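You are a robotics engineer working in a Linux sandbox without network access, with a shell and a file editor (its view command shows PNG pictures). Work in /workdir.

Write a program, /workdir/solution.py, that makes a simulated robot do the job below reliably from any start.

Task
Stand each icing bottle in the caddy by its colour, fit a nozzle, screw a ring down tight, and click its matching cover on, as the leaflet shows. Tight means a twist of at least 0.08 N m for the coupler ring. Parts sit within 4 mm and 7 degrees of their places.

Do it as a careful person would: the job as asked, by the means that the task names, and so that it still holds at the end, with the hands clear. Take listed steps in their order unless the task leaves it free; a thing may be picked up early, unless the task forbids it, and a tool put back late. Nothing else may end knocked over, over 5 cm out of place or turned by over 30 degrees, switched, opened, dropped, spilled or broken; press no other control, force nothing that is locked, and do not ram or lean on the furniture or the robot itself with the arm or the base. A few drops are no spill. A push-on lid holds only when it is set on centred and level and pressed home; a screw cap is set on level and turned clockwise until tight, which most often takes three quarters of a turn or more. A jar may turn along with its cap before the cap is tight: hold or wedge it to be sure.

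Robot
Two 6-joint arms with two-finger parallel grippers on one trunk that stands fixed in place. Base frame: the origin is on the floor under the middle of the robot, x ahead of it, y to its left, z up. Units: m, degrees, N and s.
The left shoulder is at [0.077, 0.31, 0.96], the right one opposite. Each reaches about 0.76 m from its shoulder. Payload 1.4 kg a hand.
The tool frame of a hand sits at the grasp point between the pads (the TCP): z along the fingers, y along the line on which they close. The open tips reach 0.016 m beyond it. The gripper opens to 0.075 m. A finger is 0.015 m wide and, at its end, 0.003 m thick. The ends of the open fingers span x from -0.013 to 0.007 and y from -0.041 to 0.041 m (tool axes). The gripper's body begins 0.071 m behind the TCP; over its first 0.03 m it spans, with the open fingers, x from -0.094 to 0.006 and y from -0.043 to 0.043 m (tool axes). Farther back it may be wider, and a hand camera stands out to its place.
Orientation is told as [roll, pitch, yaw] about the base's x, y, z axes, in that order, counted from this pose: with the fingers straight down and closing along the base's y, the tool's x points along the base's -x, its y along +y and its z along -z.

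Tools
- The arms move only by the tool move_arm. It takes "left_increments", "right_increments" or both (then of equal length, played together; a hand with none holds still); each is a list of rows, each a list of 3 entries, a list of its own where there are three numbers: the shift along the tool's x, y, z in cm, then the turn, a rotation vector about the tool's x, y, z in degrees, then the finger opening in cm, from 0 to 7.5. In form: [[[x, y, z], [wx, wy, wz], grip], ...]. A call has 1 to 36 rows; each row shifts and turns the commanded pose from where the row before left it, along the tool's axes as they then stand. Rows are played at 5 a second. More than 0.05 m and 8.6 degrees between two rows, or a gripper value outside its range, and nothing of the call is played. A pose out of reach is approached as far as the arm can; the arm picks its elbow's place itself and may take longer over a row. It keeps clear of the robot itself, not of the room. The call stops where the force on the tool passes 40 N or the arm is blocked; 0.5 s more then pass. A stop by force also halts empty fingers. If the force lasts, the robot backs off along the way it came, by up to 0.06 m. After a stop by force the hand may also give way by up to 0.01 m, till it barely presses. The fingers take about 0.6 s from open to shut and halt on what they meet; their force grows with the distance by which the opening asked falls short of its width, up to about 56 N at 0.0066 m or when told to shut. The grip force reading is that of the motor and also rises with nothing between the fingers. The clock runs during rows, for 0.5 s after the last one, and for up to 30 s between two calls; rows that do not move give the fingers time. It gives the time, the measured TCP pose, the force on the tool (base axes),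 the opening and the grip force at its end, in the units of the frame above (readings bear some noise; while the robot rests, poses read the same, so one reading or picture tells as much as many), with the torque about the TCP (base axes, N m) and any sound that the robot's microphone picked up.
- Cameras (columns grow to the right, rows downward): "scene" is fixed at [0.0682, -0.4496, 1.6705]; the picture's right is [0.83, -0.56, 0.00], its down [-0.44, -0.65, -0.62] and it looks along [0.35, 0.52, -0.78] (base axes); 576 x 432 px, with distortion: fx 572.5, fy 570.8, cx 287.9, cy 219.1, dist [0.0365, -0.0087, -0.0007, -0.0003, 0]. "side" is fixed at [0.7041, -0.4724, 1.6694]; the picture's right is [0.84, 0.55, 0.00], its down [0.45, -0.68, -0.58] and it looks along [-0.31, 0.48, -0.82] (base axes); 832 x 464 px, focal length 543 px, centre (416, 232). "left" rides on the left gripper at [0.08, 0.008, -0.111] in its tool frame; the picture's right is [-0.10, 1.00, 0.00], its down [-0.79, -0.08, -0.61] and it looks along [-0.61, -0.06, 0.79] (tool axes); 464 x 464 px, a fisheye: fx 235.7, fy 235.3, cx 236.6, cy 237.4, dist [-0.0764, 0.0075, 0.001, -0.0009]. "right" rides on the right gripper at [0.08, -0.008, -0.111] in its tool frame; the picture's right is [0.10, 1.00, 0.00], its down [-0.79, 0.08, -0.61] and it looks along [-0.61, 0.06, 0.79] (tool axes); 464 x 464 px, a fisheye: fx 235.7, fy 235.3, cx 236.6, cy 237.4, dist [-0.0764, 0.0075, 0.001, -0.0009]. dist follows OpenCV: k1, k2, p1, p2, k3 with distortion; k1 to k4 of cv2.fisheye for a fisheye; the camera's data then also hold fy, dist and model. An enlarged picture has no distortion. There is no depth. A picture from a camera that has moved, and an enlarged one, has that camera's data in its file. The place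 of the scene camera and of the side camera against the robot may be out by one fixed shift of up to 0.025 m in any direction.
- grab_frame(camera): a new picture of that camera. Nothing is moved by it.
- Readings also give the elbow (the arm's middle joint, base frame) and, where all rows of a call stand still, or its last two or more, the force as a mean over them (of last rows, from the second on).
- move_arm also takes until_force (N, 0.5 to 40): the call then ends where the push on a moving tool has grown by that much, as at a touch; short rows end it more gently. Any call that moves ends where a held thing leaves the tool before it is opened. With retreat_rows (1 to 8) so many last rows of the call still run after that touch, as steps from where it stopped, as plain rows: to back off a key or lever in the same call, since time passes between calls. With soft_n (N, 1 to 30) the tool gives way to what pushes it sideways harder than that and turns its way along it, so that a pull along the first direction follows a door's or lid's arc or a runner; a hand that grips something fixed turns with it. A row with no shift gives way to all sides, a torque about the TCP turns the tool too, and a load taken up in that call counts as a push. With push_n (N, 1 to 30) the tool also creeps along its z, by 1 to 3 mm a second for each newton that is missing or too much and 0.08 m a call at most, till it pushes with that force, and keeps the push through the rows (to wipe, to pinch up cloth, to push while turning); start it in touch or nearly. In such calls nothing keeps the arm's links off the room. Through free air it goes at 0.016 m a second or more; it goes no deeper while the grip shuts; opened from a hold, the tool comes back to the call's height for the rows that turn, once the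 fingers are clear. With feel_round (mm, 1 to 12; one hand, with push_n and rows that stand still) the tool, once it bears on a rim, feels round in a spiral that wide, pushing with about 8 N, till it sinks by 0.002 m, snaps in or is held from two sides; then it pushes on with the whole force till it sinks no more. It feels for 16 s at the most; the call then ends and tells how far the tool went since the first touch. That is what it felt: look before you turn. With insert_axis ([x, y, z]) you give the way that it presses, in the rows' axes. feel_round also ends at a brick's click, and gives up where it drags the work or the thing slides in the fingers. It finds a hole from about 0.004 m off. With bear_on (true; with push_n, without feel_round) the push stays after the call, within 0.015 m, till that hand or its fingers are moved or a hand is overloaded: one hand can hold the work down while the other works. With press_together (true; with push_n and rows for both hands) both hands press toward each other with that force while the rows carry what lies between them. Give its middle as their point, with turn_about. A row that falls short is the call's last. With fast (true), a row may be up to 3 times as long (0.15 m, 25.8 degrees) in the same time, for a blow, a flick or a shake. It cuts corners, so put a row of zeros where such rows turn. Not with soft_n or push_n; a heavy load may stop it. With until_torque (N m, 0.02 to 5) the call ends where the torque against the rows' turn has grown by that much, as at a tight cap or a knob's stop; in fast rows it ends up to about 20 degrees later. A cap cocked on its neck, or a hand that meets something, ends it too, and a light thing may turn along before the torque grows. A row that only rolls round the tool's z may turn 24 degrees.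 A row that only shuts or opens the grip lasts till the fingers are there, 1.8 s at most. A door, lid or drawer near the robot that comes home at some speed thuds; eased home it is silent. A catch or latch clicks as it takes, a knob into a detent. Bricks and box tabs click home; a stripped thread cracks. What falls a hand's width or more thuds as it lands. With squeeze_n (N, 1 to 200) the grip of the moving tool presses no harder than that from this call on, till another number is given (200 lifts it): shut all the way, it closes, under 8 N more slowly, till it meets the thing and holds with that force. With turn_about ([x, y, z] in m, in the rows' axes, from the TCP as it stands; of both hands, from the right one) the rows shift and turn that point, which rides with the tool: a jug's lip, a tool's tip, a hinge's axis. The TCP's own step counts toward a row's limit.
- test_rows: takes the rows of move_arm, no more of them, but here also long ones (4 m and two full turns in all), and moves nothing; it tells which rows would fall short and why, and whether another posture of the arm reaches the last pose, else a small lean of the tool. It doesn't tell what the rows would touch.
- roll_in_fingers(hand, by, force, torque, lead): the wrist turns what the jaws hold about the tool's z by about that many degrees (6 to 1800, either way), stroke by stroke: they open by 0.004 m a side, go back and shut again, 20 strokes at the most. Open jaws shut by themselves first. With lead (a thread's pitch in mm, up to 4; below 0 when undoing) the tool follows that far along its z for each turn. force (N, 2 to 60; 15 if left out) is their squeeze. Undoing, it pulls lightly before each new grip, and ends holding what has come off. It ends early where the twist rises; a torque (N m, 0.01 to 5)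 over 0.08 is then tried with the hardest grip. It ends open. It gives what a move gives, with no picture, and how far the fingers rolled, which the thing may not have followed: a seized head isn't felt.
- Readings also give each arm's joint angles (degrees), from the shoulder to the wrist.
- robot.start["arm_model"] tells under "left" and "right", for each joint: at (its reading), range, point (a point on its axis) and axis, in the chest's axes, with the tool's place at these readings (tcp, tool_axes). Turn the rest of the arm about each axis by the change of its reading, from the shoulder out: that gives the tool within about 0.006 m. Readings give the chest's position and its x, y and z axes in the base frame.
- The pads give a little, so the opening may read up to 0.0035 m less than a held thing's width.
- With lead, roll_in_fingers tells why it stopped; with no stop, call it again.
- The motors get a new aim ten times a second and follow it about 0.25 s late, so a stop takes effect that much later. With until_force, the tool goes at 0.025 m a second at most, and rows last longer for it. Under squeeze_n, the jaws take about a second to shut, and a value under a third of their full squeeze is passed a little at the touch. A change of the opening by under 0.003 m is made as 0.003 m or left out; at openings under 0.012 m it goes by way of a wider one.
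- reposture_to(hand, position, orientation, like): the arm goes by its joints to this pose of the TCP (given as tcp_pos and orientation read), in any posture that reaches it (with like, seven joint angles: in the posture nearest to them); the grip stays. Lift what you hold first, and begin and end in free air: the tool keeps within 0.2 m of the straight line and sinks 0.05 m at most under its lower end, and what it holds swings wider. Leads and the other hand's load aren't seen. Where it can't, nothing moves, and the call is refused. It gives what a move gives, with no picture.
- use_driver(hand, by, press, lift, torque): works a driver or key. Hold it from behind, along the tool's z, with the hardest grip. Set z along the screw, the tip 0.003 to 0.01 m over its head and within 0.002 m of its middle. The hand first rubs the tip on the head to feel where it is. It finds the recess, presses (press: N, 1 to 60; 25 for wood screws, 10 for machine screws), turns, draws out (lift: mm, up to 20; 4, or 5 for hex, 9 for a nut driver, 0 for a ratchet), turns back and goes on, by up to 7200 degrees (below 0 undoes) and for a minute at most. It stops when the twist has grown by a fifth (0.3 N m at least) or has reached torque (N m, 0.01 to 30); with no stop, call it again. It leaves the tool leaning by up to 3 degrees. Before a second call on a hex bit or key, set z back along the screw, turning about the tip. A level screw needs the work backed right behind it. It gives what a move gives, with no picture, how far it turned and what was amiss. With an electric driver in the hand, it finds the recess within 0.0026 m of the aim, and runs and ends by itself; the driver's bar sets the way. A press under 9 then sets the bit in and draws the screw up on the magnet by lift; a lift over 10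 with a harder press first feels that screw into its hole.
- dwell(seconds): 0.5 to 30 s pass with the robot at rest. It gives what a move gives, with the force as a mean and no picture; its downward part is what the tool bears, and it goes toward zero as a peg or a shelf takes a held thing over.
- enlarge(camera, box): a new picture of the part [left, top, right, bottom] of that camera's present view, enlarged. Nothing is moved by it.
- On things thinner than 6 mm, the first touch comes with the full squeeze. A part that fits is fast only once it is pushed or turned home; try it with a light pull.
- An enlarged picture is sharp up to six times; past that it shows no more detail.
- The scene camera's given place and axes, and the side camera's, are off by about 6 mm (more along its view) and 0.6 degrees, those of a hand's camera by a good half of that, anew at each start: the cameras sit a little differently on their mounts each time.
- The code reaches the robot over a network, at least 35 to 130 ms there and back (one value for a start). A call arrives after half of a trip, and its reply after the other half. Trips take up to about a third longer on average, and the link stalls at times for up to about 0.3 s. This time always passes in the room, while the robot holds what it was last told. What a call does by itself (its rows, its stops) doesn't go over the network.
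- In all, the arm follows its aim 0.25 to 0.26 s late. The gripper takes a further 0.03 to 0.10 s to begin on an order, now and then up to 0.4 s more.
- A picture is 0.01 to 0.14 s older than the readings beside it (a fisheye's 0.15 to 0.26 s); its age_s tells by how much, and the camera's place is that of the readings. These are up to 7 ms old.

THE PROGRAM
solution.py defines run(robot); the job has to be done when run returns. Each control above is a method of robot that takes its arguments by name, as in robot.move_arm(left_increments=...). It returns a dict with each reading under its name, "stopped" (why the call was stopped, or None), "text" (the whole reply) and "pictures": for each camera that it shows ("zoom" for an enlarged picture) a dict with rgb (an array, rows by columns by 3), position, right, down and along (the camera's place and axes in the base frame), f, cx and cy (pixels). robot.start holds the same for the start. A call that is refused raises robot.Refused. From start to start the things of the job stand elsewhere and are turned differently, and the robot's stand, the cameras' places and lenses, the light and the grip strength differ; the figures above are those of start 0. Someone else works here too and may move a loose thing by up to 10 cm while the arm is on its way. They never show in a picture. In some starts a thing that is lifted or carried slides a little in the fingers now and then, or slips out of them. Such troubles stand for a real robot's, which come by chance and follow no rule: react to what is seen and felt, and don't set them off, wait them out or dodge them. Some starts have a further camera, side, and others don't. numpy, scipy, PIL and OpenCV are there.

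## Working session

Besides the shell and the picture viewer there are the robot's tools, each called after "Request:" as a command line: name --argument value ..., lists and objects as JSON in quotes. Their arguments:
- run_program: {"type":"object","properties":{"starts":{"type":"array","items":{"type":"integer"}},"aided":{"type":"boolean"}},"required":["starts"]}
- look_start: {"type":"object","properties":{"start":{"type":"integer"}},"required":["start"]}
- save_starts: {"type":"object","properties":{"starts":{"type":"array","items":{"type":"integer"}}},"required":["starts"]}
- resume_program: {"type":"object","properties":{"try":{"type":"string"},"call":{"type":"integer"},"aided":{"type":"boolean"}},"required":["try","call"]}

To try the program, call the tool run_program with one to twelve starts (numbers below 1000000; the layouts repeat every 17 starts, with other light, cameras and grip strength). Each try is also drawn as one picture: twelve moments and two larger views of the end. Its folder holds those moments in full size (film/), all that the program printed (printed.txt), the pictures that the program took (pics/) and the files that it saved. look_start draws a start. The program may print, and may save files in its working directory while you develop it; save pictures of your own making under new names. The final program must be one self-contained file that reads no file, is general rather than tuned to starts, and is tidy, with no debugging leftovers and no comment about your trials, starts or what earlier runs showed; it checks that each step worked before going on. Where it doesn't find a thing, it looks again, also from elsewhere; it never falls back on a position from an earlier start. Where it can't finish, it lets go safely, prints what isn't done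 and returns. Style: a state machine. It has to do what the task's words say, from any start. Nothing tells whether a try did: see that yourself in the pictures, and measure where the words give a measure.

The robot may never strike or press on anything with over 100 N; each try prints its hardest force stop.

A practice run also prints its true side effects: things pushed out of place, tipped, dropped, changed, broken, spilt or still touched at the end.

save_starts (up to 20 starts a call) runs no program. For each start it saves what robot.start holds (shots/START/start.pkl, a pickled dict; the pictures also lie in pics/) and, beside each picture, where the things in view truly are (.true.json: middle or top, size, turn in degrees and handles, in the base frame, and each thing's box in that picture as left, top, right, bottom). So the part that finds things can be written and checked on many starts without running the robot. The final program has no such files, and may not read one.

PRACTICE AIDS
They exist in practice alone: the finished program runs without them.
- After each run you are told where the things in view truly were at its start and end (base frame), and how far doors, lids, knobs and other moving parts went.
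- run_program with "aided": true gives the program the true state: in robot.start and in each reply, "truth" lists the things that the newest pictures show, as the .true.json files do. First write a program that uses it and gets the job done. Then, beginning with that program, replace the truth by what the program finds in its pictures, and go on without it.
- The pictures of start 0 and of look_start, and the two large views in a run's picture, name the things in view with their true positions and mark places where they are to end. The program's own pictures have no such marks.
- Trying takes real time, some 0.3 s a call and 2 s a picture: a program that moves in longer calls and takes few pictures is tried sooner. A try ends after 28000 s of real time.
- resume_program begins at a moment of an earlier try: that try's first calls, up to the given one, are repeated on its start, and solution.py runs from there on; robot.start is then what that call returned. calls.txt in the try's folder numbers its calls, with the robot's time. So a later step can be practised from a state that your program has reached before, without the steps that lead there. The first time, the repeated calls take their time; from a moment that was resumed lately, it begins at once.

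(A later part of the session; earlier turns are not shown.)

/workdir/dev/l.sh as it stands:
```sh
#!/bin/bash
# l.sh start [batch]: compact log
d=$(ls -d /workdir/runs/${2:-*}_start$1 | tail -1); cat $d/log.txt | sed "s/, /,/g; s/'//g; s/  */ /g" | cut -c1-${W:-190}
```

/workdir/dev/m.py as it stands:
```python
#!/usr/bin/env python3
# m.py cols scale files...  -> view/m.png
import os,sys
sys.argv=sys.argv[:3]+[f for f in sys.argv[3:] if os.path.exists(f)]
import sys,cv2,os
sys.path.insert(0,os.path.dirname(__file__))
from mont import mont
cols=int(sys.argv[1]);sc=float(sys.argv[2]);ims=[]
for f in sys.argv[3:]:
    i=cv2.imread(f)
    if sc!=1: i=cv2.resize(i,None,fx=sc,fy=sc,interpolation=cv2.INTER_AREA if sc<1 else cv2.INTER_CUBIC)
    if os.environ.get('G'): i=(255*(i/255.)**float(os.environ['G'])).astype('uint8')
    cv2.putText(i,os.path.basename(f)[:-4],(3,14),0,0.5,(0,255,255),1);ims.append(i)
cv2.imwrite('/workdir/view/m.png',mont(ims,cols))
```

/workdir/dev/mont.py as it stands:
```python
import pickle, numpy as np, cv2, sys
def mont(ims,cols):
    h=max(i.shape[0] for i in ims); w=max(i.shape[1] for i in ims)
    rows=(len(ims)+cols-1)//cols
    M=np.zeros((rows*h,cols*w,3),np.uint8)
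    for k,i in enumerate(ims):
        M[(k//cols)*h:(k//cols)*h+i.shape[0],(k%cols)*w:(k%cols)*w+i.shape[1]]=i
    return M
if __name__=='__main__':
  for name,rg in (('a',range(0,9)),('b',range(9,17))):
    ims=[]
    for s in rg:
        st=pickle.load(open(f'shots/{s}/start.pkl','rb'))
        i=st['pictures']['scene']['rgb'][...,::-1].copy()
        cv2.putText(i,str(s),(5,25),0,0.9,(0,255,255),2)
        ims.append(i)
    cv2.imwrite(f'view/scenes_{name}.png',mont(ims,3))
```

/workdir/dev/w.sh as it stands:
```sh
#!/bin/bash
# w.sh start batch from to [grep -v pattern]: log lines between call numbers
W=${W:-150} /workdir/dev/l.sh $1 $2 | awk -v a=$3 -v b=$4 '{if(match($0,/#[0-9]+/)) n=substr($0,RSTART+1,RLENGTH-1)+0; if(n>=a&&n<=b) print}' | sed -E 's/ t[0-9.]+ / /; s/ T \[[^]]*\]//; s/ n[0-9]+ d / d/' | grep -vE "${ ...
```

```bash
cd /workdir && bash dev/w.sh 123 026 408 446 "ring q|cover q" | head -90; python3 dev/m.py 4 0.8 runs/026_start123/dbg/04{06,07}.jpg runs/026_start122/dbg/03{87,88}.jpg $(ls runs/026_start123/dbg/*.jpg | tail -4)
```

```text
#408 l n1 [521.1,-111.7,866.5] F [0.9,-1.0,-2.6] o 16.4 17.2 lag [1.0,-1.5,2.7]
PRINT lower: a pose is out of the left arms reach
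== recover real627 (nozzle,blue) nozzle 
#409 l n1 [520.6,-111.3,865.8] F [-0.3,-0.5,0.3] o 16.4 17.2 lag [-0.5,0.4,-0.7]
== carry real629 (nozzle,blue) nozzle 
== carry real629 (nozzle,blue) nozzle (SPOT,[420.0,-40.0,740.0])
#410 r n1 [252.1,-460.8,962.2] F [-0.2,1.0,-0.7] o 14.2 0.1 lag [2.0,-0.7,2.2]
PRINT carry: a pose is out of the left arms reach
== recover real630 (nozzle,blue) nozzle (SPOT,[420.0,-40.0,740.0])
#411 l n1 [520.9,-110.9,865.3] F [-2.3,2.0,1.4] o 16.4 17.3 lag [0.5,0.0,1.0]
== carry real631 (nozzle,blue) nozzle (SPOT,[420.0,-40.0,740.0])
PRINT carry: a pose is out of the left arms reach
== recover real631 (nozzle,blue) nozzle (SPOT,[420.0,-40.0,740.0])
#412 l n1 [519.4,-111.6,864.8] F [-1.8,1.5,0.3] o 16.4 17.8 lag [-1.4,-0.7,-0.5]
== carry real632 (nozzle,blue) nozzle (SPOT,[420.0,-40.0,740.0])
PRINT carry: a pose is out of the left arms reach
== recover real632 (nozzle,blue) nozzle (SPOT,[420.0,-40.0,740.0])
#413 l n1 [518.5,-111.4,863.5] F [0.4,-1.0,-1.4] o 16.4 17.6 lag [-0.9,0.1,-1.3]
== carry real633 (nozzle,blue) nozzle (SPOT,[420.0,-40.0,740.0])
PRINT carry: a pose is out of the left arms reach
== recover real633 (nozzle,blue) nozzle (SPOT,[420.0,-40.0,740.0])
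#414 l n1 [517.7,-111.0,861.8] F [0.2,0.0,-1.3] o 16.4 17.7 lag [-0.8,0.4,-1.7]
== carry real634 (nozzle,blue) nozzle (SPOT,[420.0,-40.0,740.0])
PRINT carry: a pose is out of the left arms reach
== recover real634 (nozzle,blue) nozzle (SPOT,[420.0,-40.0,740.0])
#415 l n1 [517.7,-110.4,861.3] F [0.3,0.5,-2.6] o 16.4 17.2 lag [0.0,0.5,-0.5]
== carry real635 (nozzle,blue) nozzle (SPOT,[420.0,-40.0,740.0])
PRINT carry: a pose is out of the left arms reach
== recover real635 (nozzle,blue) nozzle (SPOT,[420.0,-40.0,740.0])
#416 l n1 [517.8,-110.2,861.2] F [-0.1,0.1,-1.5] o 16.4 16.5 lag [0.1,0.2,-0.1]
== carry real636 (nozzle,blue) nozzle (SPOT,[420.0,-40.0,740.0])
PRINT carry: a pose is out of the left arms reach
== recover real636 (nozzle,blue) nozzle (SPOT,[420.0,-40.0,740.0])
#417 l n1 [517.8,-110.1,860.8] F [-0.1,0.2,0.0] o 16.4 17.1 lag [0.1,0.1,-0.4]
== carry real637 (nozzle,blue) nozzle (SPOT,[420.0,-40.0,740.0])
PRINT carry: a pose is out of the left arms reach
== recover real637 (nozzle,blue) nozzle (SPOT,[420.0,-40.0,740.0])
#418 l n1 [518.7,-109.4,861.0] F [-0.3,-0.2,-0.5] o 16.4 17.7 lag [0.8,0.7,0.2]
== carry real638 (nozzle,blue) nozzle (SPOT,[420.0,-40.0,740.0])
PRINT carry: a pose is out of the left arms reach
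== recover real638 (nozzle,blue) nozzle (SPOT,[420.0,-40.0,740.0])
#419 l n1 [518.1,-109.4,860.0] F [-2.4,2.6,0.6] o 16.4 17.6 lag [-0.5,0.0,-1.0]
== carry real639 (nozzle,blue) nozzle (SPOT,[420.0,-40.0,740.0])
#420 l n10 [417.1,-36.5,910.3] F [-5.3,5.4,-2.3] o 16.4 17.6 lag [-0.3,1.4,-1.6]
 seel#422 nozzle* q0.52/0.48/0.49 sh0.65 d[-2.0,2.4,0.8] 9.9 own [4.2,0.8,21.4] lean 9.9 ERR[0,-4,2] 
 seel#422 caddy q0.85/0.85 sh0.62 d[-0.8,-0.9,0.9] 0.2 own [514.2,-12.4,739.6] lean 0.3 ERR[1,-4,0] 
 seel#422 pink bottle q0.79/0.79 sh0.49 d[2.6,0.5,-2.0] 0.4 own [-98.1,-0.8,8.8] lean 0.1 ERR[2,-4,0] 
 seel#422 yellow bottle q0.79/0.79 sh0.49 d[0.2,-0.0,-0.2] 0.1 own [-33.4,0.3,8.9] lean 0.5 ERR[1,-4,0] 
 seel#422 green bottle q0.63/0.74 sh0.47 d[-0.0,-0.0,-0.0] 0.1 own [33.0,0.6,8.9] lean 0.5 ERR[1,-4,1] 
 seel#422 blue bottle q0.68/0.77 sh0.46 d[0.6,-0.7,-0.7] 0.3 own [99.8,1.0,9.0] lean 0.4 ERR[1,-4,1] 
== set_down real645 (nozzle,blue) nozzle (SPOT,[420.0,-40.0,740.0])
#423 l n11 [418.7,-39.6,775.6] F [0.3,0.5,2.6] o 16.4 17.3 lag [0.8,-0.7,0.9]
 seel#425 nozzle* q0.63/0.63/0.73 sh0.62 d[-0.5,0.2,0.8] 6.0 own [2.7,0.1,21.7] lean 6.4 ERR[1,-2,2] 
#426 l n1 [418.5,-39.5,772.4] F [-4.3,4.3,2.8] o 16.4 17.8 lag [0.5,-1.1,1.3]
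#427 l n1 [418.5,-39.0,768.8] F [-2.0,0.8,1.4] o 16.4 17.6 lag [0.5,-0.8,0.7]
#428 l n1 [418.1,-39.0,765.1] F [-1.8,3.1,0.7] o 16.4 17.4 lag [0.1,-0.7,0.0]
#429 l n1 [418.5,-38.2,762.6] F [-2.5,1.6,1.5] o 16.4 17.3 lag [0.5,-0.0,0.5]
#430 l n1 [418.2,-38.2,758.0] F [-2.4,2.5,-1.5] o 16.4 16.9 lag [0.3,-0.0,-1.1]
#431 l n1 [418.1,-37.5,756.1] F [-0.6,1.0,1.6] o 16.4 18.0 lag [0.1,0.7,0.0]
#432 l n1 [418.6,-37.8,752.2] F [-5.0,4.5,2.0] o 16.4 17.4 lag [0.6,0.4,-0.9]
#433 l n1 [417.7,-37.9,750.6] F [-3.0,2.1,2.6] o 16.4 17.5 lag [-0.2,0.3,0.5]
== release real660 (nozzle,blue) nozzle (SPOT,[420.0,-40.0,740.0])
#434 l n2 [418.7,-38.0,751.2] F [-0.9,-1.0,-0.3] o 32.4 0.1 lag [0.8,0.2,1.1]
#435 l n5 [401.9,-23.9,783.7] F [4.1,-3.0,-2.7] o 32.4 0.0 lag [1.2,-2.1,0.3]
== inspect real663 (nozzle,blue) nozzle (SPOT,[420.0,-40.0,740.0])
 seel#437 nozzle q0.77/0.77 sh1.00 d[-0.6,-0.4,1.5] 0.5 own [420.6,-41.1,740.1] lean 0.1 ERR[2,-5,0] 
== choose real665 (nozzle,blue) nozzle (SPOT,[420.0,-40.0,740.0])
== fetch real666 (nozzle,blue) nozzle (right,tilt,16.0,yaw,35.7,2.39) 
#438 l n27 [250.3,460.7,959.6] F [4.2,2.5,1.1] o 32.4 0.1 lag [0.2,0.8,-0.7]
#439 r n19 [409.3,-46.4,911.4] F [-5.5,-3.4,-1.1] o 32.2 0.0 lag [-2.1,1.1,-0.6]
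 seer#441 caddy q0.91 sh0.35 d[0.0,-1.2,-0.5] 0.4 own [513.6,-11.3,739.6] lean 0.3 ERR[1,-3,0] 
 seer#441 green bottle q0.94 sh0.30 d[0.4,0.3,-0.3] 0.4 own [32.9,0.6,8.9] lean 0.5 ERR[0,-3,1] 
 seer#441 nozzle q0.80/0.79 sh1.00 d[-1.4,1.7,2.2] 0.8 own [420.1,-40.1,740.5] lean 0.0 ERR[1,-4,1] 
#442 l n7 [249.4,319.8,940.1] F [1.6,1.4,2.0] o 15.0 0.0 lag [-0.5,-0.0,0.1]
#443 r n8 [410.0,-46.7,794.6] F [0.7,0.5,3.0] o 32.2 0.0 lag [-0.9,0.0,4.3]
 seer#445 nozzle q0.00/0.00 sh1.00 d[0.1,0.1,-0.2] 0.0 own [420.1,-40.1,740.5] lean 0.0 MISSING
 seel#446 caddy q0.79 sh0.34 d[-1.2,3.8,1.3] 0.5 own [514.0,-12.5,739.5] lean 0.3 ERR[1,-4,0] 
 seel#446 yellow bottle q0.97 sh0.23 d[-0.9,0.8,0.6] 0.1 own [-33.4,0.3,8.8] lean 0.5 ERR[1,-4,0] 
 seel#446 green bottle q0.87/0.86 sh0.53 d[8.0,-9.5,-5.7] 0.2 own [33.0,0.5,8.9] lean 0.5 ERR[0,-4,1] 
 seel#446 blue bottle q0.91 sh0.20 d[-6.8,8.8,4.6] 0.4 own [99.8,1.0,9.0] lean 0.3 ERR[0,-4,1] 
 seel#446 nozzle q0.38 sh0.52 d[-13.6,14.9,7.1] 0.3 own [0.2,-0.1,83.7] lean 0.2 ERR[1,-4,0] 
 seel#446 nozzle q0.01/0.02 sh1.00 d[0.1,-0.1,-0.1] 0.0 own [420.1,-40.1,740.5] lean 0.0 MISSING
PRINT fetch: the nozzle is not where it was
== recover real681 (nozzle,blue) nozzle 
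```

View /workdir/view/m.png

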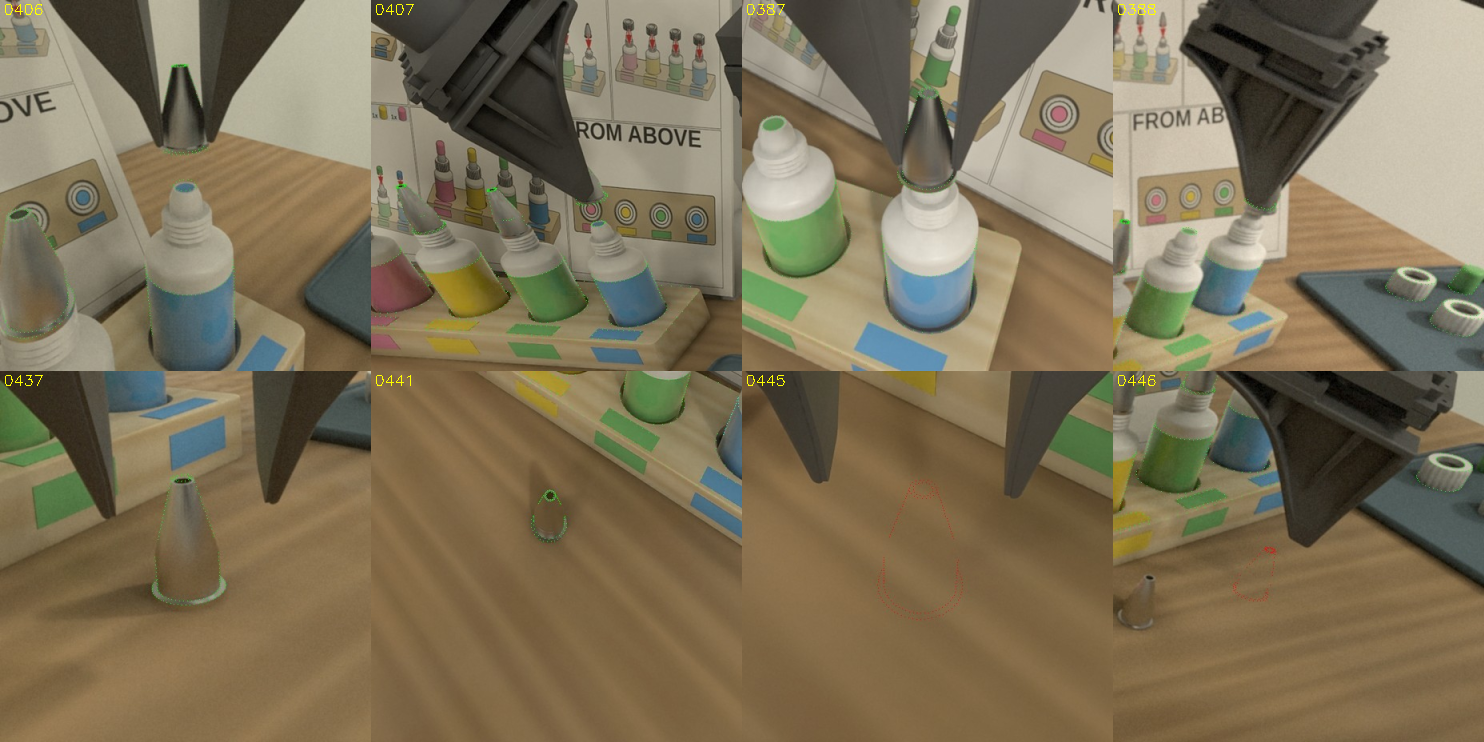

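```bash
cd /workdir && bash dev/w.sh 124 026 1132 1172 "ring q|bottle q|caddy q" | head -70;  bash dev/w.sh 121 026 875 912 "nozzle q|bottle q|caddy q|cover q" | head -60
```

```text
 seel#1133 pink cover* q0.84/0.88/0.83 sh0.37 d[0.5,-0.2,0.3] 0.5 own [1.0,0.4,19.4] lean 0.4 ERR[-1,-4,0] 
 seel#1133 nozzle q0.54/0.61 sh0.60 d[0.1,-0.6,-0.2] 0.9 own [-1.5,0.7,82.8] lean 3.6 ERR[-1,-5,0] 
 seel#1133 nozzle q0.52/0.52 sh0.59 d[0.3,-0.1,-0.2] 0.5 own [-0.5,0.3,82.5] lean 0.7 ERR[0,-5,-1] 
#1134 r n11 [249.5,-201.4,940.7] F [0.6,-0.5,-0.4] o 15.5 0.0 lag [-0.2,-1.4,0.6]
== lower real2354 (cover,pink) pink cover (left,tilt,32.1,yaw,-5.5,2.0) 
#1135 l n4 [530.4,254.2,889.2] F [0.6,0.0,2.9] o 16.1 20.8 lag [-1.3,-0.3,3.2]
 seel#1137 pink cover* q0.70/0.79/0.85 sh0.42 d[1.3,-0.3,-0.5] 0.4 own [2.0,0.4,14.1] lean 4.2 ERR[-5,-3,4] 
 seel#1137 nozzle q0.60/0.75 sh0.39 d[-0.2,0.2,0.1] 1.9 own [-0.5,-0.2,82.9] lean 1.8 ERR[-2,-4,0] 
 seel#1137 nozzle q0.76/0.83 sh0.47 d[-1.4,0.1,1.0] 1.3 own [-0.4,0.3,82.5] lean 0.6 ERR[0,-5,-1] 
 seer#1138 nozzle q0.65/0.67 sh0.35 d[-1.7,-1.3,0.8] 0.5 own [-0.2,0.6,83.0] lean 1.0 ERR[-2,-5,0] 
 seer#1138 nozzle q0.60/0.62 sh0.53 d[-10.3,-12.9,5.3] 1.1 own [-0.3,0.5,82.3] lean 1.0 ERR[-1,-5,-1] 
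 seer#1138 nozzle q0.67/0.69 sh0.54 d[-11.8,-15.4,6.4] 0.3 own [-0.4,0.3,82.5] lean 0.6 ERR[0,-5,-1] 
 seer#1138 pink cover* q0.53 sh0.27 d[-16.8,-29.2,6.7] 0.1 own [2.0,0.4,14.1] lean 4.2 HIDDEN
#1139 l n2 [535.6,252.8,883.3] F [-6.9,0.4,-0.1] o 16.1 21.2 lag [0.1,-1.2,1.4]
 seel#1141 pink cover* q0.73/0.62/0.68 sh0.39 d[-8.2,1.2,4.2] 0.6 own [3.4,0.4,12.0] lean 0.5 ERR[-8,-3,5] 
 seel#1141 nozzle q0.91 sh0.36 d[-4.4,3.0,3.9] 0.6 own [-0.2,0.5,82.3] lean 1.2 ERR[-1,-5,-1] 
 seel#1141 nozzle q0.67/0.70 sh0.47 d[-5.0,0.7,4.1] 1.1 own [-0.4,0.3,82.5] lean 0.6 ERR[0,-5,-1] 
 seer#1142 nozzle q0.65/0.62 sh0.39 d[-1.8,-1.5,0.9] 0.3 own [-0.2,0.6,83.0] lean 1.0 ERR[-2,-5,0] 
 seer#1142 nozzle q0.58/0.58 sh0.53 d[-11.2,-12.8,6.0] 0.6 own [-0.2,0.4,82.4] lean 0.9 ERR[-1,-5,-1] 
 seer#1142 nozzle q0.67/0.73 sh0.54 d[-11.8,-15.3,6.4] 0.2 own [-0.4,0.3,82.5] lean 0.6 ERR[0,-5,-1] 
 seer#1142 pink cover* q0.53 sh0.34 d[-27.6,-45.9,10.8] 0.3 own [3.4,0.4,12.0] lean 0.6 HIDDEN
#1143 l n1 [535.7,254.2,877.9] F [-5.5,0.7,0.7] o 16.1 20.6 lag [-1.8,0.4,0.1]
#1144 l n1 [537.7,253.0,875.0] F [-6.9,0.7,-0.4] o 16.1 20.8 lag [0.2,-0.9,0.3]
#1145 l n1 [537.6,253.6,873.0] F [0.3,0.8,1.6] o 16.1 20.5 lag [0.0,-0.2,1.3]
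 seel#1147 pink cover* q0.65/0.64/0.66 sh0.42 d[-6.2,0.9,3.2] 0.4 own [4.2,0.4,10.9] lean 0.6 ERR[-8,-3,6] 
 seel#1147 nozzle q0.53/0.62 sh0.40 d[-4.1,0.6,3.3] 0.2 own [-0.4,0.3,82.5] lean 0.7 ERR[0,-5,-1] 
 seer#1148 nozzle q0.67/0.67 sh0.37 d[-1.5,-1.2,0.7] 0.3 own [-0.2,0.6,83.0] lean 1.1 ERR[-2,-5,0] 
 seer#1148 nozzle q0.58/0.62 sh0.53 d[-10.8,-12.3,5.9] 0.5 own [-0.3,0.4,82.3] lean 0.7 ERR[-1,-5,-1] 
 seer#1148 nozzle q0.68/0.68 sh0.42 d[-12.2,-15.8,6.5] 0.2 own [-0.4,0.3,82.5] lean 0.7 ERR[0,-5,-1] 
 seer#1148 pink cover* q0.47 sh0.34 d[-28.5,-48.2,12.0] 0.1 own [4.2,0.4,10.9] lean 0.6 HIDDEN
#1149 l n1 [540.1,253.6,870.2] F [-0.2,1.0,4.4] o 16.1 21.3 lag [1.3,-0.2,2.1]
#1150 l n1 [541.9,253.1,870.3] F [2.2,0.6,5.7] o 16.1 20.4 lag [3.0,-0.7,2.2]
#1151 l n1 [543.6,253.5,870.1] F [1.4,0.2,8.2] o 16.1 20.7 lag [4.6,-0.2,5.0]
#1152 l n1 [542.6,254.1,870.5] F [-3.4,-0.4,1.6] o 16.1 20.9 lag [3.6,0.4,0.5]
PRINT lower: the pink cover is held up 15 mm over its place
== recover real2387 (cover,pink) pink cover 
#1153 l n1 [543.1,254.6,869.5] F [6.1,-0.8,0.4] o 16.1 20.5 lag [0.5,0.5,-1.0]
== carry real2390 (cover,pink) pink cover 
#1154 r n10 [249.9,-461.3,959.6] F [-4.1,3.7,-2.5] o 15.5 0.1 lag [-0.1,-1.5,-0.1]
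#1155 l n5 [540.1,254.5,909.5] F [4.2,-0.1,-0.7] o 16.1 20.8 lag [1.3,0.7,-2.4]
 seel#1157 pink cover* q0.62/0.69/0.62 sh0.42 d[-7.0,0.9,3.9] 1.8 own [4.4,0.3,10.0] lean 1.2 ERR[-9,-4,8] 
 seel#1157 nozzle q0.62/0.60 sh0.59 d[-4.4,2.9,5.1] 0.5 own [-0.2,0.4,82.4] lean 0.7 ERR[-1,-5,-1] 
 seel#1157 nozzle q0.60/0.60 sh0.58 d[1.3,-0.4,-1.4] 0.3 own [-0.4,0.3,82.5] lean 0.7 ERR[1,-4,-1] 
#1158 r n11 [248.7,-199.9,940.9] F [3.2,1.3,1.7] o 15.5 0.1 lag [-1.3,0.0,1.0]
== lower real2407 (cover,pink) pink cover (left,tilt,28.5,yaw,-5.5,2.0) 
#1159 l n4 [538.4,252.4,880.4] F [-0.4,1.1,1.7] o 16.1 20.6 lag [-1.0,-1.3,1.1]
 seel#1161 pink cover* q0.65/0.70/0.70 sh0.46 d[-5.6,0.8,3.0] 1.0 own [5.0,0.5,9.1] lean 1.0 ERR[-11,-4,8] 
 seel#1161 nozzle q0.97 sh0.35 d[-3.4,2.4,3.1] 0.7 own [-0.2,0.4,82.3] lean 0.8 ERR[-1,-5,-1] 
 seel#1161 nozzle q0.54/0.55 sh0.47 d[-3.3,0.1,2.8] 0.8 own [-0.4,0.3,82.5] lean 0.7 ERR[1,-4,-1] 
 seer#1162 nozzle q0.67 sh0.28 d[-0.4,-0.2,0.1] 0.3 own [-0.2,0.6,83.0] lean 1.1 ERR[-2,-5,0] 
 seer#1162 nozzle q0.63/0.63 sh0.53 d[-11.0,-12.5,6.0] 0.7 own [-0.2,0.3,82.4] lean 0.5 ERR[-1,-5,-1] 
 seer#1162 nozzle q0.67/0.67 sh0.54 d[-9.7,-12.2,5.1] 0.2 own [-0.4,0.3,82.5] lean 0.7 ERR[1,-4,-1] 
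 seer#1162 pink cover* q0.58/0.47 sh0.40 d[-36.2,-59.6,13.8] 0.6 own [-0.9,0.1,17.8] lean 1.4 ERR[-1,-4,3] 
#1163 l n2 [529.5,255.4,880.9] F [7.0,-0.9,0.7] o 16.1 20.9 lag [-1.4,0.7,-3.0]
 seel#1165 pink cover* q0.74/0.76/0.75 sh0.38 d[-13.5,1.8,7.1] 0.1 own [-0.9,0.1,17.8] lean 0.9 ERR[0,-3,4] 
 seel#1165 nozzle q0.82 sh0.22 d[-9.6,6.9,8.6] 0.7 own [-0.2,0.3,82.3] lean 0.6 ERR[-1,-5,-1] 
 seel#1165 nozzle q0.71/0.76 sh0.46 d[-6.1,0.9,4.9] 1.3 own [-0.4,0.3,82.5] lean 0.7 ERR[1,-4,-1] 
 seer#1166 nozzle q0.63 sh0.28 d[-1.4,-1.2,0.7] 0.2 own [-0.2,0.6,83.0] lean 1.1 ERR[-2,-4,0] 
 seer#1166 nozzle q0.65/0.65 sh0.53 d[-12.3,-13.9,6.7] 0.7 own [-0.3,0.3,82.3] lean 0.4 ERR[-1,-5,-1] 
 seer#1166 nozzle q0.69/0.71 sh0.54 d[-10.7,-13.6,5.7] 0.2 own [-0.4,0.3,82.5] lean 0.7 ERR[1,-4,-1] 
#1167 l n1 [530.2,254.8,882.4] F [6.7,-2.3,-0.1] o 16.1 20.5 lag [-0.9,-0.0,-1.4]
 seel#1169 pink cover* q0.73/0.77/0.73 sh0.37 d[-13.3,1.8,7.0] 0.4 own [-0.8,0.1,17.6] lean 0.8 ERR[-1,-3,3] 
 seel#1169 nozzle q0.93 sh0.22 d[-4.4,3.1,4.0] 0.7 own [-0.3,0.3,82.3] lean 0.4 ERR[-1,-5,-1] 
 seel#1169 nozzle q0.72/0.71 sh0.47 d[-4.2,0.6,3.4] 1.5 own [-0.4,0.3,82.5] lean 0.7 ERR[1,-4,-1] 
 seer#1170 nozzle q0.60 sh0.26 d[-0.5,-0.4,0.2] 0.2 own [-0.2,0.6,83.0] lean 1.1 ERR[-2,-4,0] 
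 seer#1170 nozzle q0.63/0.63 sh0.53 d[-10.9,-12.3,5.9] 0.7 own [-0.3,0.3,82.3] lean 0.3 ERR[-1,-5,-1] 
 seer#1170 nozzle q0.69/0.71 sh0.54 d[-11.8,-15.0,6.3] 0.2 own [-0.4,0.3,82.5] lean 0.7 ERR[1,-4,-1] 
#1171 l n1 [530.5,255.2,880.1] F [8.2,-1.4,0.7] o 16.1 20.5 lag [-0.7,0.3,-0.6]
#1172 l n1 [531.3,255.1,879.1] F [1.4,0.1,2.3] o 16.1 20.5 lag [0.1,0.2,1.4]
#875 r n1 [542.9,76.1,867.9] F [5.7,3.9,0.5] o 28.4 14.3 lag [-0.1,-0.2,0.1]
#876 r n1 [543.0,76.7,866.3] F [4.3,3.3,1.6] o 28.4 14.0 lag [-0.0,0.3,1.8]
#877 r n1 [542.2,76.0,858.4] F [8.8,7.7,0.1] o 28.4 14.0 lag [-0.9,-0.2,-2.9]
#878 r n1 [544.2,76.1,859.2] F [-9.8,-7.8,-1.5] o 28.4 13.9 lag [1.1,-0.3,1.2]
#879 r n1 [543.8,77.3,857.2] F [1.8,2.1,2.5] o 28.4 13.2 lag [0.6,0.9,2.5]
#880 r n1 [543.3,76.4,852.7] F [-8.6,-6.9,0.5] o 28.4 13.8 lag [0.2,0.0,1.2]
 seer#882 ring* q0.83/0.82/0.82 sh0.73 d[0.6,0.7,-0.3] 0.3 own [6.5,0.0,19.8] lean 0.1 ERR[-3,-4,-1] 
 seer#882 ring q0.83/0.83 sh0.57 d[-0.2,-0.1,-0.2] 1.1 own [-0.1,-0.1,73.4] lean 0.9 ERR[-2,-4,0] 
 seel#883 ring* q0.93 sh0.39 d[0.3,0.0,0.1] 0.6 own [6.5,0.0,19.9] lean 0.2 ERR[-3,-4,-1] 
 seel#883 ring q0.80/0.81 sh0.71 d[2.4,-2.0,-1.4] 0.1 own [-0.1,-0.1,73.4] lean 0.9 ERR[-2,-4,0] 
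#884 r n1 [542.7,76.3,848.8] F [6.1,3.6,1.5] o 28.4 14.3 lag [-0.3,-0.0,0.3]
#885 r n1 [543.2,76.0,845.9] F [-11.1,-8.1,-0.3] o 28.4 13.7 lag [0.2,-0.3,0.4]
#886 r n1 [543.5,76.9,844.2] F [-7.2,-5.2,-0.2] o 28.4 13.7 lag [0.5,0.6,1.7]
#887 r n1 [545.0,78.0,843.7] F [0.9,1.0,4.8] o 28.4 13.6 lag [1.9,1.6,4.3]
#888 r n1 [547.8,80.7,843.9] F [6.3,5.1,6.9] o 28.4 13.7 lag [4.5,4.1,7.5]
#889 r n1 [543.6,77.0,842.9] F [-7.0,-5.3,-2.2] o 28.4 13.5 lag [0.6,0.8,-1.0]
PRINT lower: the ring is held up 4 mm over its place
== recover real1651 (ring,green) ring 
#890 r n1 [544.8,78.8,845.3] F [-10.0,-7.0,-0.6] o 28.4 13.6 lag [1.1,1.7,2.5]
== carry real1652 (ring,green) ring 
#891 l n1 [250.7,459.1,960.3] F [-2.8,-3.2,-3.0] o 15.0 0.0 lag [0.7,-0.9,0.3]
#892 r n5 [544.4,77.5,914.7] F [-8.9,-6.3,-1.9] o 28.4 13.7 lag [1.3,1.1,2.7]
 seer#894 ring* q0.54/0.55/0.55 sh0.78 d[-0.4,-0.3,-0.2] 6.1 own [7.7,-0.0,19.2] lean 5.6 ERR[-3,-4,1] 
 seer#894 ring q0.31/0.43 sh0.62 d[-1.3,-2.1,1.7] 0.2 own [-0.1,-0.1,73.4] lean 0.9 MISSING
#895 l n2 [248.8,436.5,940.1] F [2.2,2.5,0.4] o 15.0 0.0 lag [-1.2,0.8,0.1]
== lower real1662 (ring,green) ring (right,tilt,37.3,yaw,37.9,2.0) 
#896 r n4 [541.8,74.6,885.2] F [7.9,7.0,0.1] o 28.4 13.6 lag [-1.4,-1.7,-4.7]
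 seer#898 ring* q0.65/0.70/0.70 sh0.81 d[0.0,0.1,0.3] 1.2 own [7.4,0.1,19.0] lean 0.0 ERR[-3,-5,1] 
 seer#898 ring q0.75/0.74 sh0.69 d[0.4,0.7,-0.3] 0.4 own [-0.1,-0.2,73.4] lean 0.9 ERR[-2,-4,0] 
 seer#898 ring q0.71/0.73 sh0.65 d[0.4,0.9,-0.2] 0.3 own [0.2,-0.2,73.2] lean 1.3 ERR[-2,-4,0] 
 seel#899 ring* q0.91 sh0.40 d[4.7,-4.3,-1.9] 1.3 own [7.3,0.1,19.1] lean 0.5 ERR[-3,-5,0] 
 seel#899 ring q0.77/0.81 sh0.70 d[2.3,-1.9,-1.3] 0.1 own [-0.1,-0.2,73.4] lean 0.9 ERR[-2,-4,0] 
#900 r n1 [545.1,77.4,889.3] F [-8.1,-6.2,-0.4] o 28.4 13.9 lag [1.8,1.0,2.6]
#901 r n1 [543.5,76.4,884.7] F [-9.2,-7.2,-1.6] o 28.4 13.9 lag [0.3,0.0,1.1]
#902 r n1 [542.6,75.6,880.9] F [3.4,2.2,2.1] o 28.4 13.8 lag [-0.6,-0.8,0.2]
 seer#904 ring* q0.70/0.72/0.73 sh0.81 d[0.1,0.1,0.0] 0.1 own [7.3,0.1,19.1] lean 0.3 ERR[-3,-4,-1] 
 seer#904 ring q0.73/0.71 sh0.70 d[0.6,1.0,-0.6] 0.1 own [-0.1,-0.2,73.4] lean 1.0 ERR[-2,-4,0] 
 seer#904 ring q0.68/0.68 sh0.47 d[0.2,0.5,-0.1] 0.5 own [0.2,-0.2,73.2] lean 1.3 ERR[-2,-4,0] 
 seel#905 ring* q0.79/0.79/0.80 sh0.40 d[3.9,-3.9,-1.8] 0.9 own [7.3,0.0,19.1] lean 0.1 ERR[-3,-4,0] 
 seel#905 ring q0.72/0.74 sh0.63 d[1.9,-1.5,-1.0] 0.2 own [-0.0,-0.2,73.4] lean 1.0 ERR[-2,-4,0] 
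#906 r n1 [542.7,75.7,877.2] F [-9.4,-7.1,-0.5] o 28.4 13.7 lag [-0.5,-0.8,-0.4]
#907 r n1 [543.5,76.1,875.3] F [-1.0,0.6,1.9] o 28.4 13.3 lag [0.3,-0.3,0.9]
#908 r n1 [542.4,76.5,871.2] F [-6.2,-4.1,2.1] o 28.4 13.6 lag [-0.8,0.1,0.1]
#909 r n1 [542.9,76.4,867.1] F [-4.3,-3.3,0.9] o 28.4 13.5 lag [-0.4,0.1,-0.8]
#910 r n1 [543.7,76.7,863.6] F [3.6,3.3,0.9] o 28.4 13.2 lag [0.4,0.3,-0.9]
#911 r n1 [543.4,76.5,861.4] F [4.8,3.9,1.4] o 28.4 13.3 lag [0.1,0.2,0.0]
#912 r n1 [543.7,76.6,857.7] F [5.6,4.7,1.1] o 28.4 13.6 lag [0.4,0.2,-0.4]
```

```bash
cd /workdir && bash dev/w.sh 124 026 1120 1133 "ring q|bottle q|caddy q|nozzle q" | head -30;  bash dev/w.sh 124 026 1173 1200 "ring q|bottle q|caddy q|nozzle q" | head -40; ls runs/026_start124/dbg | awk '$0>"1120" && $0<"1175"' | tr '\n' ' '; python3 dev/m.py 4 0.9 runs/026_start124/dbg/11{28,37,38,41,61,62,65,66}.jpg
```

```text
 seel#1121 pink cover q0.82/0.78 sh1.00 d[-1.8,-1.1,0.3] 0.3 own [480.5,-146.0,744.0] lean 0.1 ERR[-7,-4,0] 
 seer#1122 pink cover q0.89 sh0.42 d[-1.7,-1.6,1.4] 0.2 own [480.5,-146.0,744.0] lean 0.1 ERR[-7,-4,0] 
 seer#1122 yellow cover q0.76/0.77 sh1.00 d[0.2,0.4,-0.3] 0.3 own [379.3,-132.8,744.4] lean 0.2 ERR[-7,-3,0] 
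 seer#1122 green cover q0.78/0.75 sh1.00 d[-2.6,-2.3,1.9] 0.4 own [531.2,-152.6,743.7] lean 0.2 ERR[-7,-5,0] 
 seer#1122 blue cover q0.79/0.78 sh1.00 d[1.5,1.9,-1.6] 0.4 own [429.9,-139.3,744.1] lean 0.5 
#1123 l n1 [479.9,-144.8,757.4] F [-3.6,4.5,1.9] o 31.6 0.1 lag [0.3,0.3,-0.2]
#1124 l n1 [480.4,-145.7,756.1] F [-7.9,8.1,1.0] o 31.6 0.0 lag [0.0,0.4,0.6]
#1125 l n2 {squeeze_n: 25} [480.7,-145.9,755.7] F [-5.2,6.2,0.8] o 16.1 21.2 lag [0.3,-0.1,-0.1]
#1126 l n4 [479.1,-146.1,773.3] F [0.6,0.4,-2.3] o 16.1 20.7 lag [-1.4,-0.3,-4.3]
 seel#1128 pink cover* q0.16/0.92/0.23 sh0.54 d[-5.0,5.8,4.1] 0.5 own [3.0,0.6,16.7] lean 7.4 ERR[-7,-2,3] 
 seel#1128 green cover q0.86 sh0.27 d[8.4,-7.1,-4.4] 0.4 own [531.2,-152.6,743.7] lean 0.2 ERR[-7,-5,0] 
 seer#1129 pink cover* q0.55/0.90 sh0.37 d[-23.3,-26.7,19.9] 1.1 own [1.3,0.5,19.6] lean 2.1 ERR[-6,-3,1] 
 seer#1129 yellow cover q0.78/0.77 sh1.00 d[-0.3,0.4,0.2] 0.3 own [379.3,-132.8,744.4] lean 0.2 ERR[-7,-3,0] 
 seer#1129 green cover q0.77/0.77 sh1.00 d[0.5,0.4,-0.1] 0.4 own [531.2,-152.6,743.7] lean 0.3 ERR[-7,-5,0] 
 seer#1129 blue cover q0.77/0.77 sh1.00 d[1.3,1.6,-1.5] 0.3 own [429.9,-139.3,744.1] lean 0.5 
== carry real2339 (cover,pink) pink cover 
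#1130 r n1 [251.5,-458.9,959.6] F [-2.7,1.0,-2.3] o 15.5 0.0 lag [1.5,1.1,-0.4]
#1131 l n21 [527.1,254.2,912.3] F [6.4,-0.3,1.0] o 16.1 20.9 lag [-3.4,1.0,0.1]
 seel#1133 pink cover* q0.84/0.88/0.83 sh0.37 d[0.5,-0.2,0.3] 0.5 own [1.0,0.4,19.4] lean 0.4 ERR[-1,-4,0] 
#1173 l n1 [531.9,255.4,876.6] F [-5.0,0.2,-1.2] o 16.1 20.6 lag [0.6,0.6,1.9]
 seel#1175 pink cover* q0.71/0.77/0.71 sh0.36 d[-13.4,1.8,6.9] 0.1 own [-0.7,0.1,17.5] lean 0.4 ERR[-1,-4,3] 
#1177 l n1 [531.3,255.6,872.9] F [-0.1,-0.5,2.2] o 16.1 20.5 lag [0.0,0.8,1.2]
#1178 l n1 [531.1,255.3,869.2] F [-0.4,0.0,2.8] o 16.1 20.2 lag [-0.2,0.5,0.4]
#1179 l n1 [531.1,255.2,866.7] F [-0.7,-0.6,3.0] o 16.1 20.9 lag [-0.2,0.4,0.9]
#1180 l n1 [531.3,255.0,863.0] F [0.2,-0.2,2.0] o 16.1 20.3 lag [-0.0,0.2,0.2]
#1181 l n1 [533.1,255.3,861.2] F [-0.5,-0.3,3.3] o 16.1 19.9 lag [1.8,0.5,1.6]
#1182 l n1 [535.2,255.0,861.1] F [-1.6,0.2,5.5] o 16.1 21.1 lag [3.7,0.3,4.5]
#1183 l n1 [534.7,255.1,861.6] F [-4.7,-0.3,-0.1] o 16.1 20.5 lag [3.3,0.4,0.5]
== press real2451 (cover,pink) pink cover 
#1184 l n5 [535.4,254.6,859.6] F [2.1,0.0,11.3] o 16.1 20.6 lag [11.3,-0.6,8.8]
#1185 l n4 [532.9,253.8,858.5] F [1.3,-0.4,12.9] o 16.1 20.5 lag [19.3,-2.2,13.2]
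#1186 l n4 [530.5,255.3,856.5] F [-2.9,-0.6,15.1] o 16.1 20.8 [heard: snap] lag [26.1,-2.0,16.5]
#1187 l n7 [535.4,254.7,860.4] F [0.8,-0.4,3.6] o 16.1 21.1 lag [4.0,-0.2,1.8]
== release real2471 (cover,pink) pink cover 
#1188 l n2 [534.7,254.7,859.8] F [-0.7,-0.6,0.4] o 32.2 0.1 lag [3.3,-0.2,1.1]
#1189 l n4 [521.1,255.3,877.7] F [3.3,-0.3,-1.3] o 32.2 0.2 lag [1.1,-0.4,-2.7]
== inspect real2474 (cover,pink) pink cover 
 seel#1191 pink cover q0.76/0.75 sh1.00 d[-0.3,0.5,-1.0] 0.6 own [-0.4,-0.4,104.1] lean 0.7 ERR[0,-4,0] 
 seer#1192 pink cover q0.82/0.82 sh0.72 d[-1.1,-2.2,0.5] 0.2 own [-0.4,0.1,103.8] lean 0.6 ERR[0,-4,0] 
== choose real2479 (cover,pink) pink cover 
== fetch real2480 (cover,yellow) yellow cover (left,tilt,16.0,yaw,-53.6,2.39) 
#1193 r n10 [250.5,-461.3,959.6] F [-1.9,1.6,-1.8] o 15.5 0.1 lag [0.6,-1.0,-0.1]
#1194 l n18 [375.6,-126.8,910.3] F [6.0,-8.2,1.7] o 32.2 0.0 lag [0.3,0.2,-1.6]
 seel#1196 yellow cover q0.86/0.86 sh1.00 d[-0.2,1.0,3.9] 0.7 own [379.2,-132.8,744.4] lean 0.2 ERR[-7,-3,0] 
 seel#1196 green cover q0.80/0.83 sh0.72 d[-1.2,1.0,1.3] 0.4 own [531.1,-152.6,743.7] lean 0.3 ERR[-7,-5,0] 
 seel#1196 blue cover q0.87/0.90 sh1.00 d[-1.1,0.9,2.1] 0.3 own [429.9,-139.3,744.1] lean 0.5 
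#1197 r n5 [249.2,-458.7,940.4] F [3.2,-1.4,1.1] o 15.5 0.1 lag [-0.8,1.3,0.4]
#1198 l n8 [375.3,-129.0,784.0] F [-4.2,5.9,0.4] o 32.2 0.0 lag [0.0,-1.5,4.6]
 seel#1200 yellow cover q0.79/0.79 sh1.00 d[-0.5,0.5,-0.1] 0.8 own [379.2,-132.8,744.4] lean 0.2 ERR[-7,-3,0] 
1121.jpg 1122.jpg 1128.jpg 1129.jpg 1133.jpg 1137.jpg 1138.jpg 1141.jpg 1142.jpg 1147.jpg 1148.jpg 1157.jpg 1161.jpg 1162.jpg 1165.jpg 1166.jpg 1169.jpg 1170.jpg 
```

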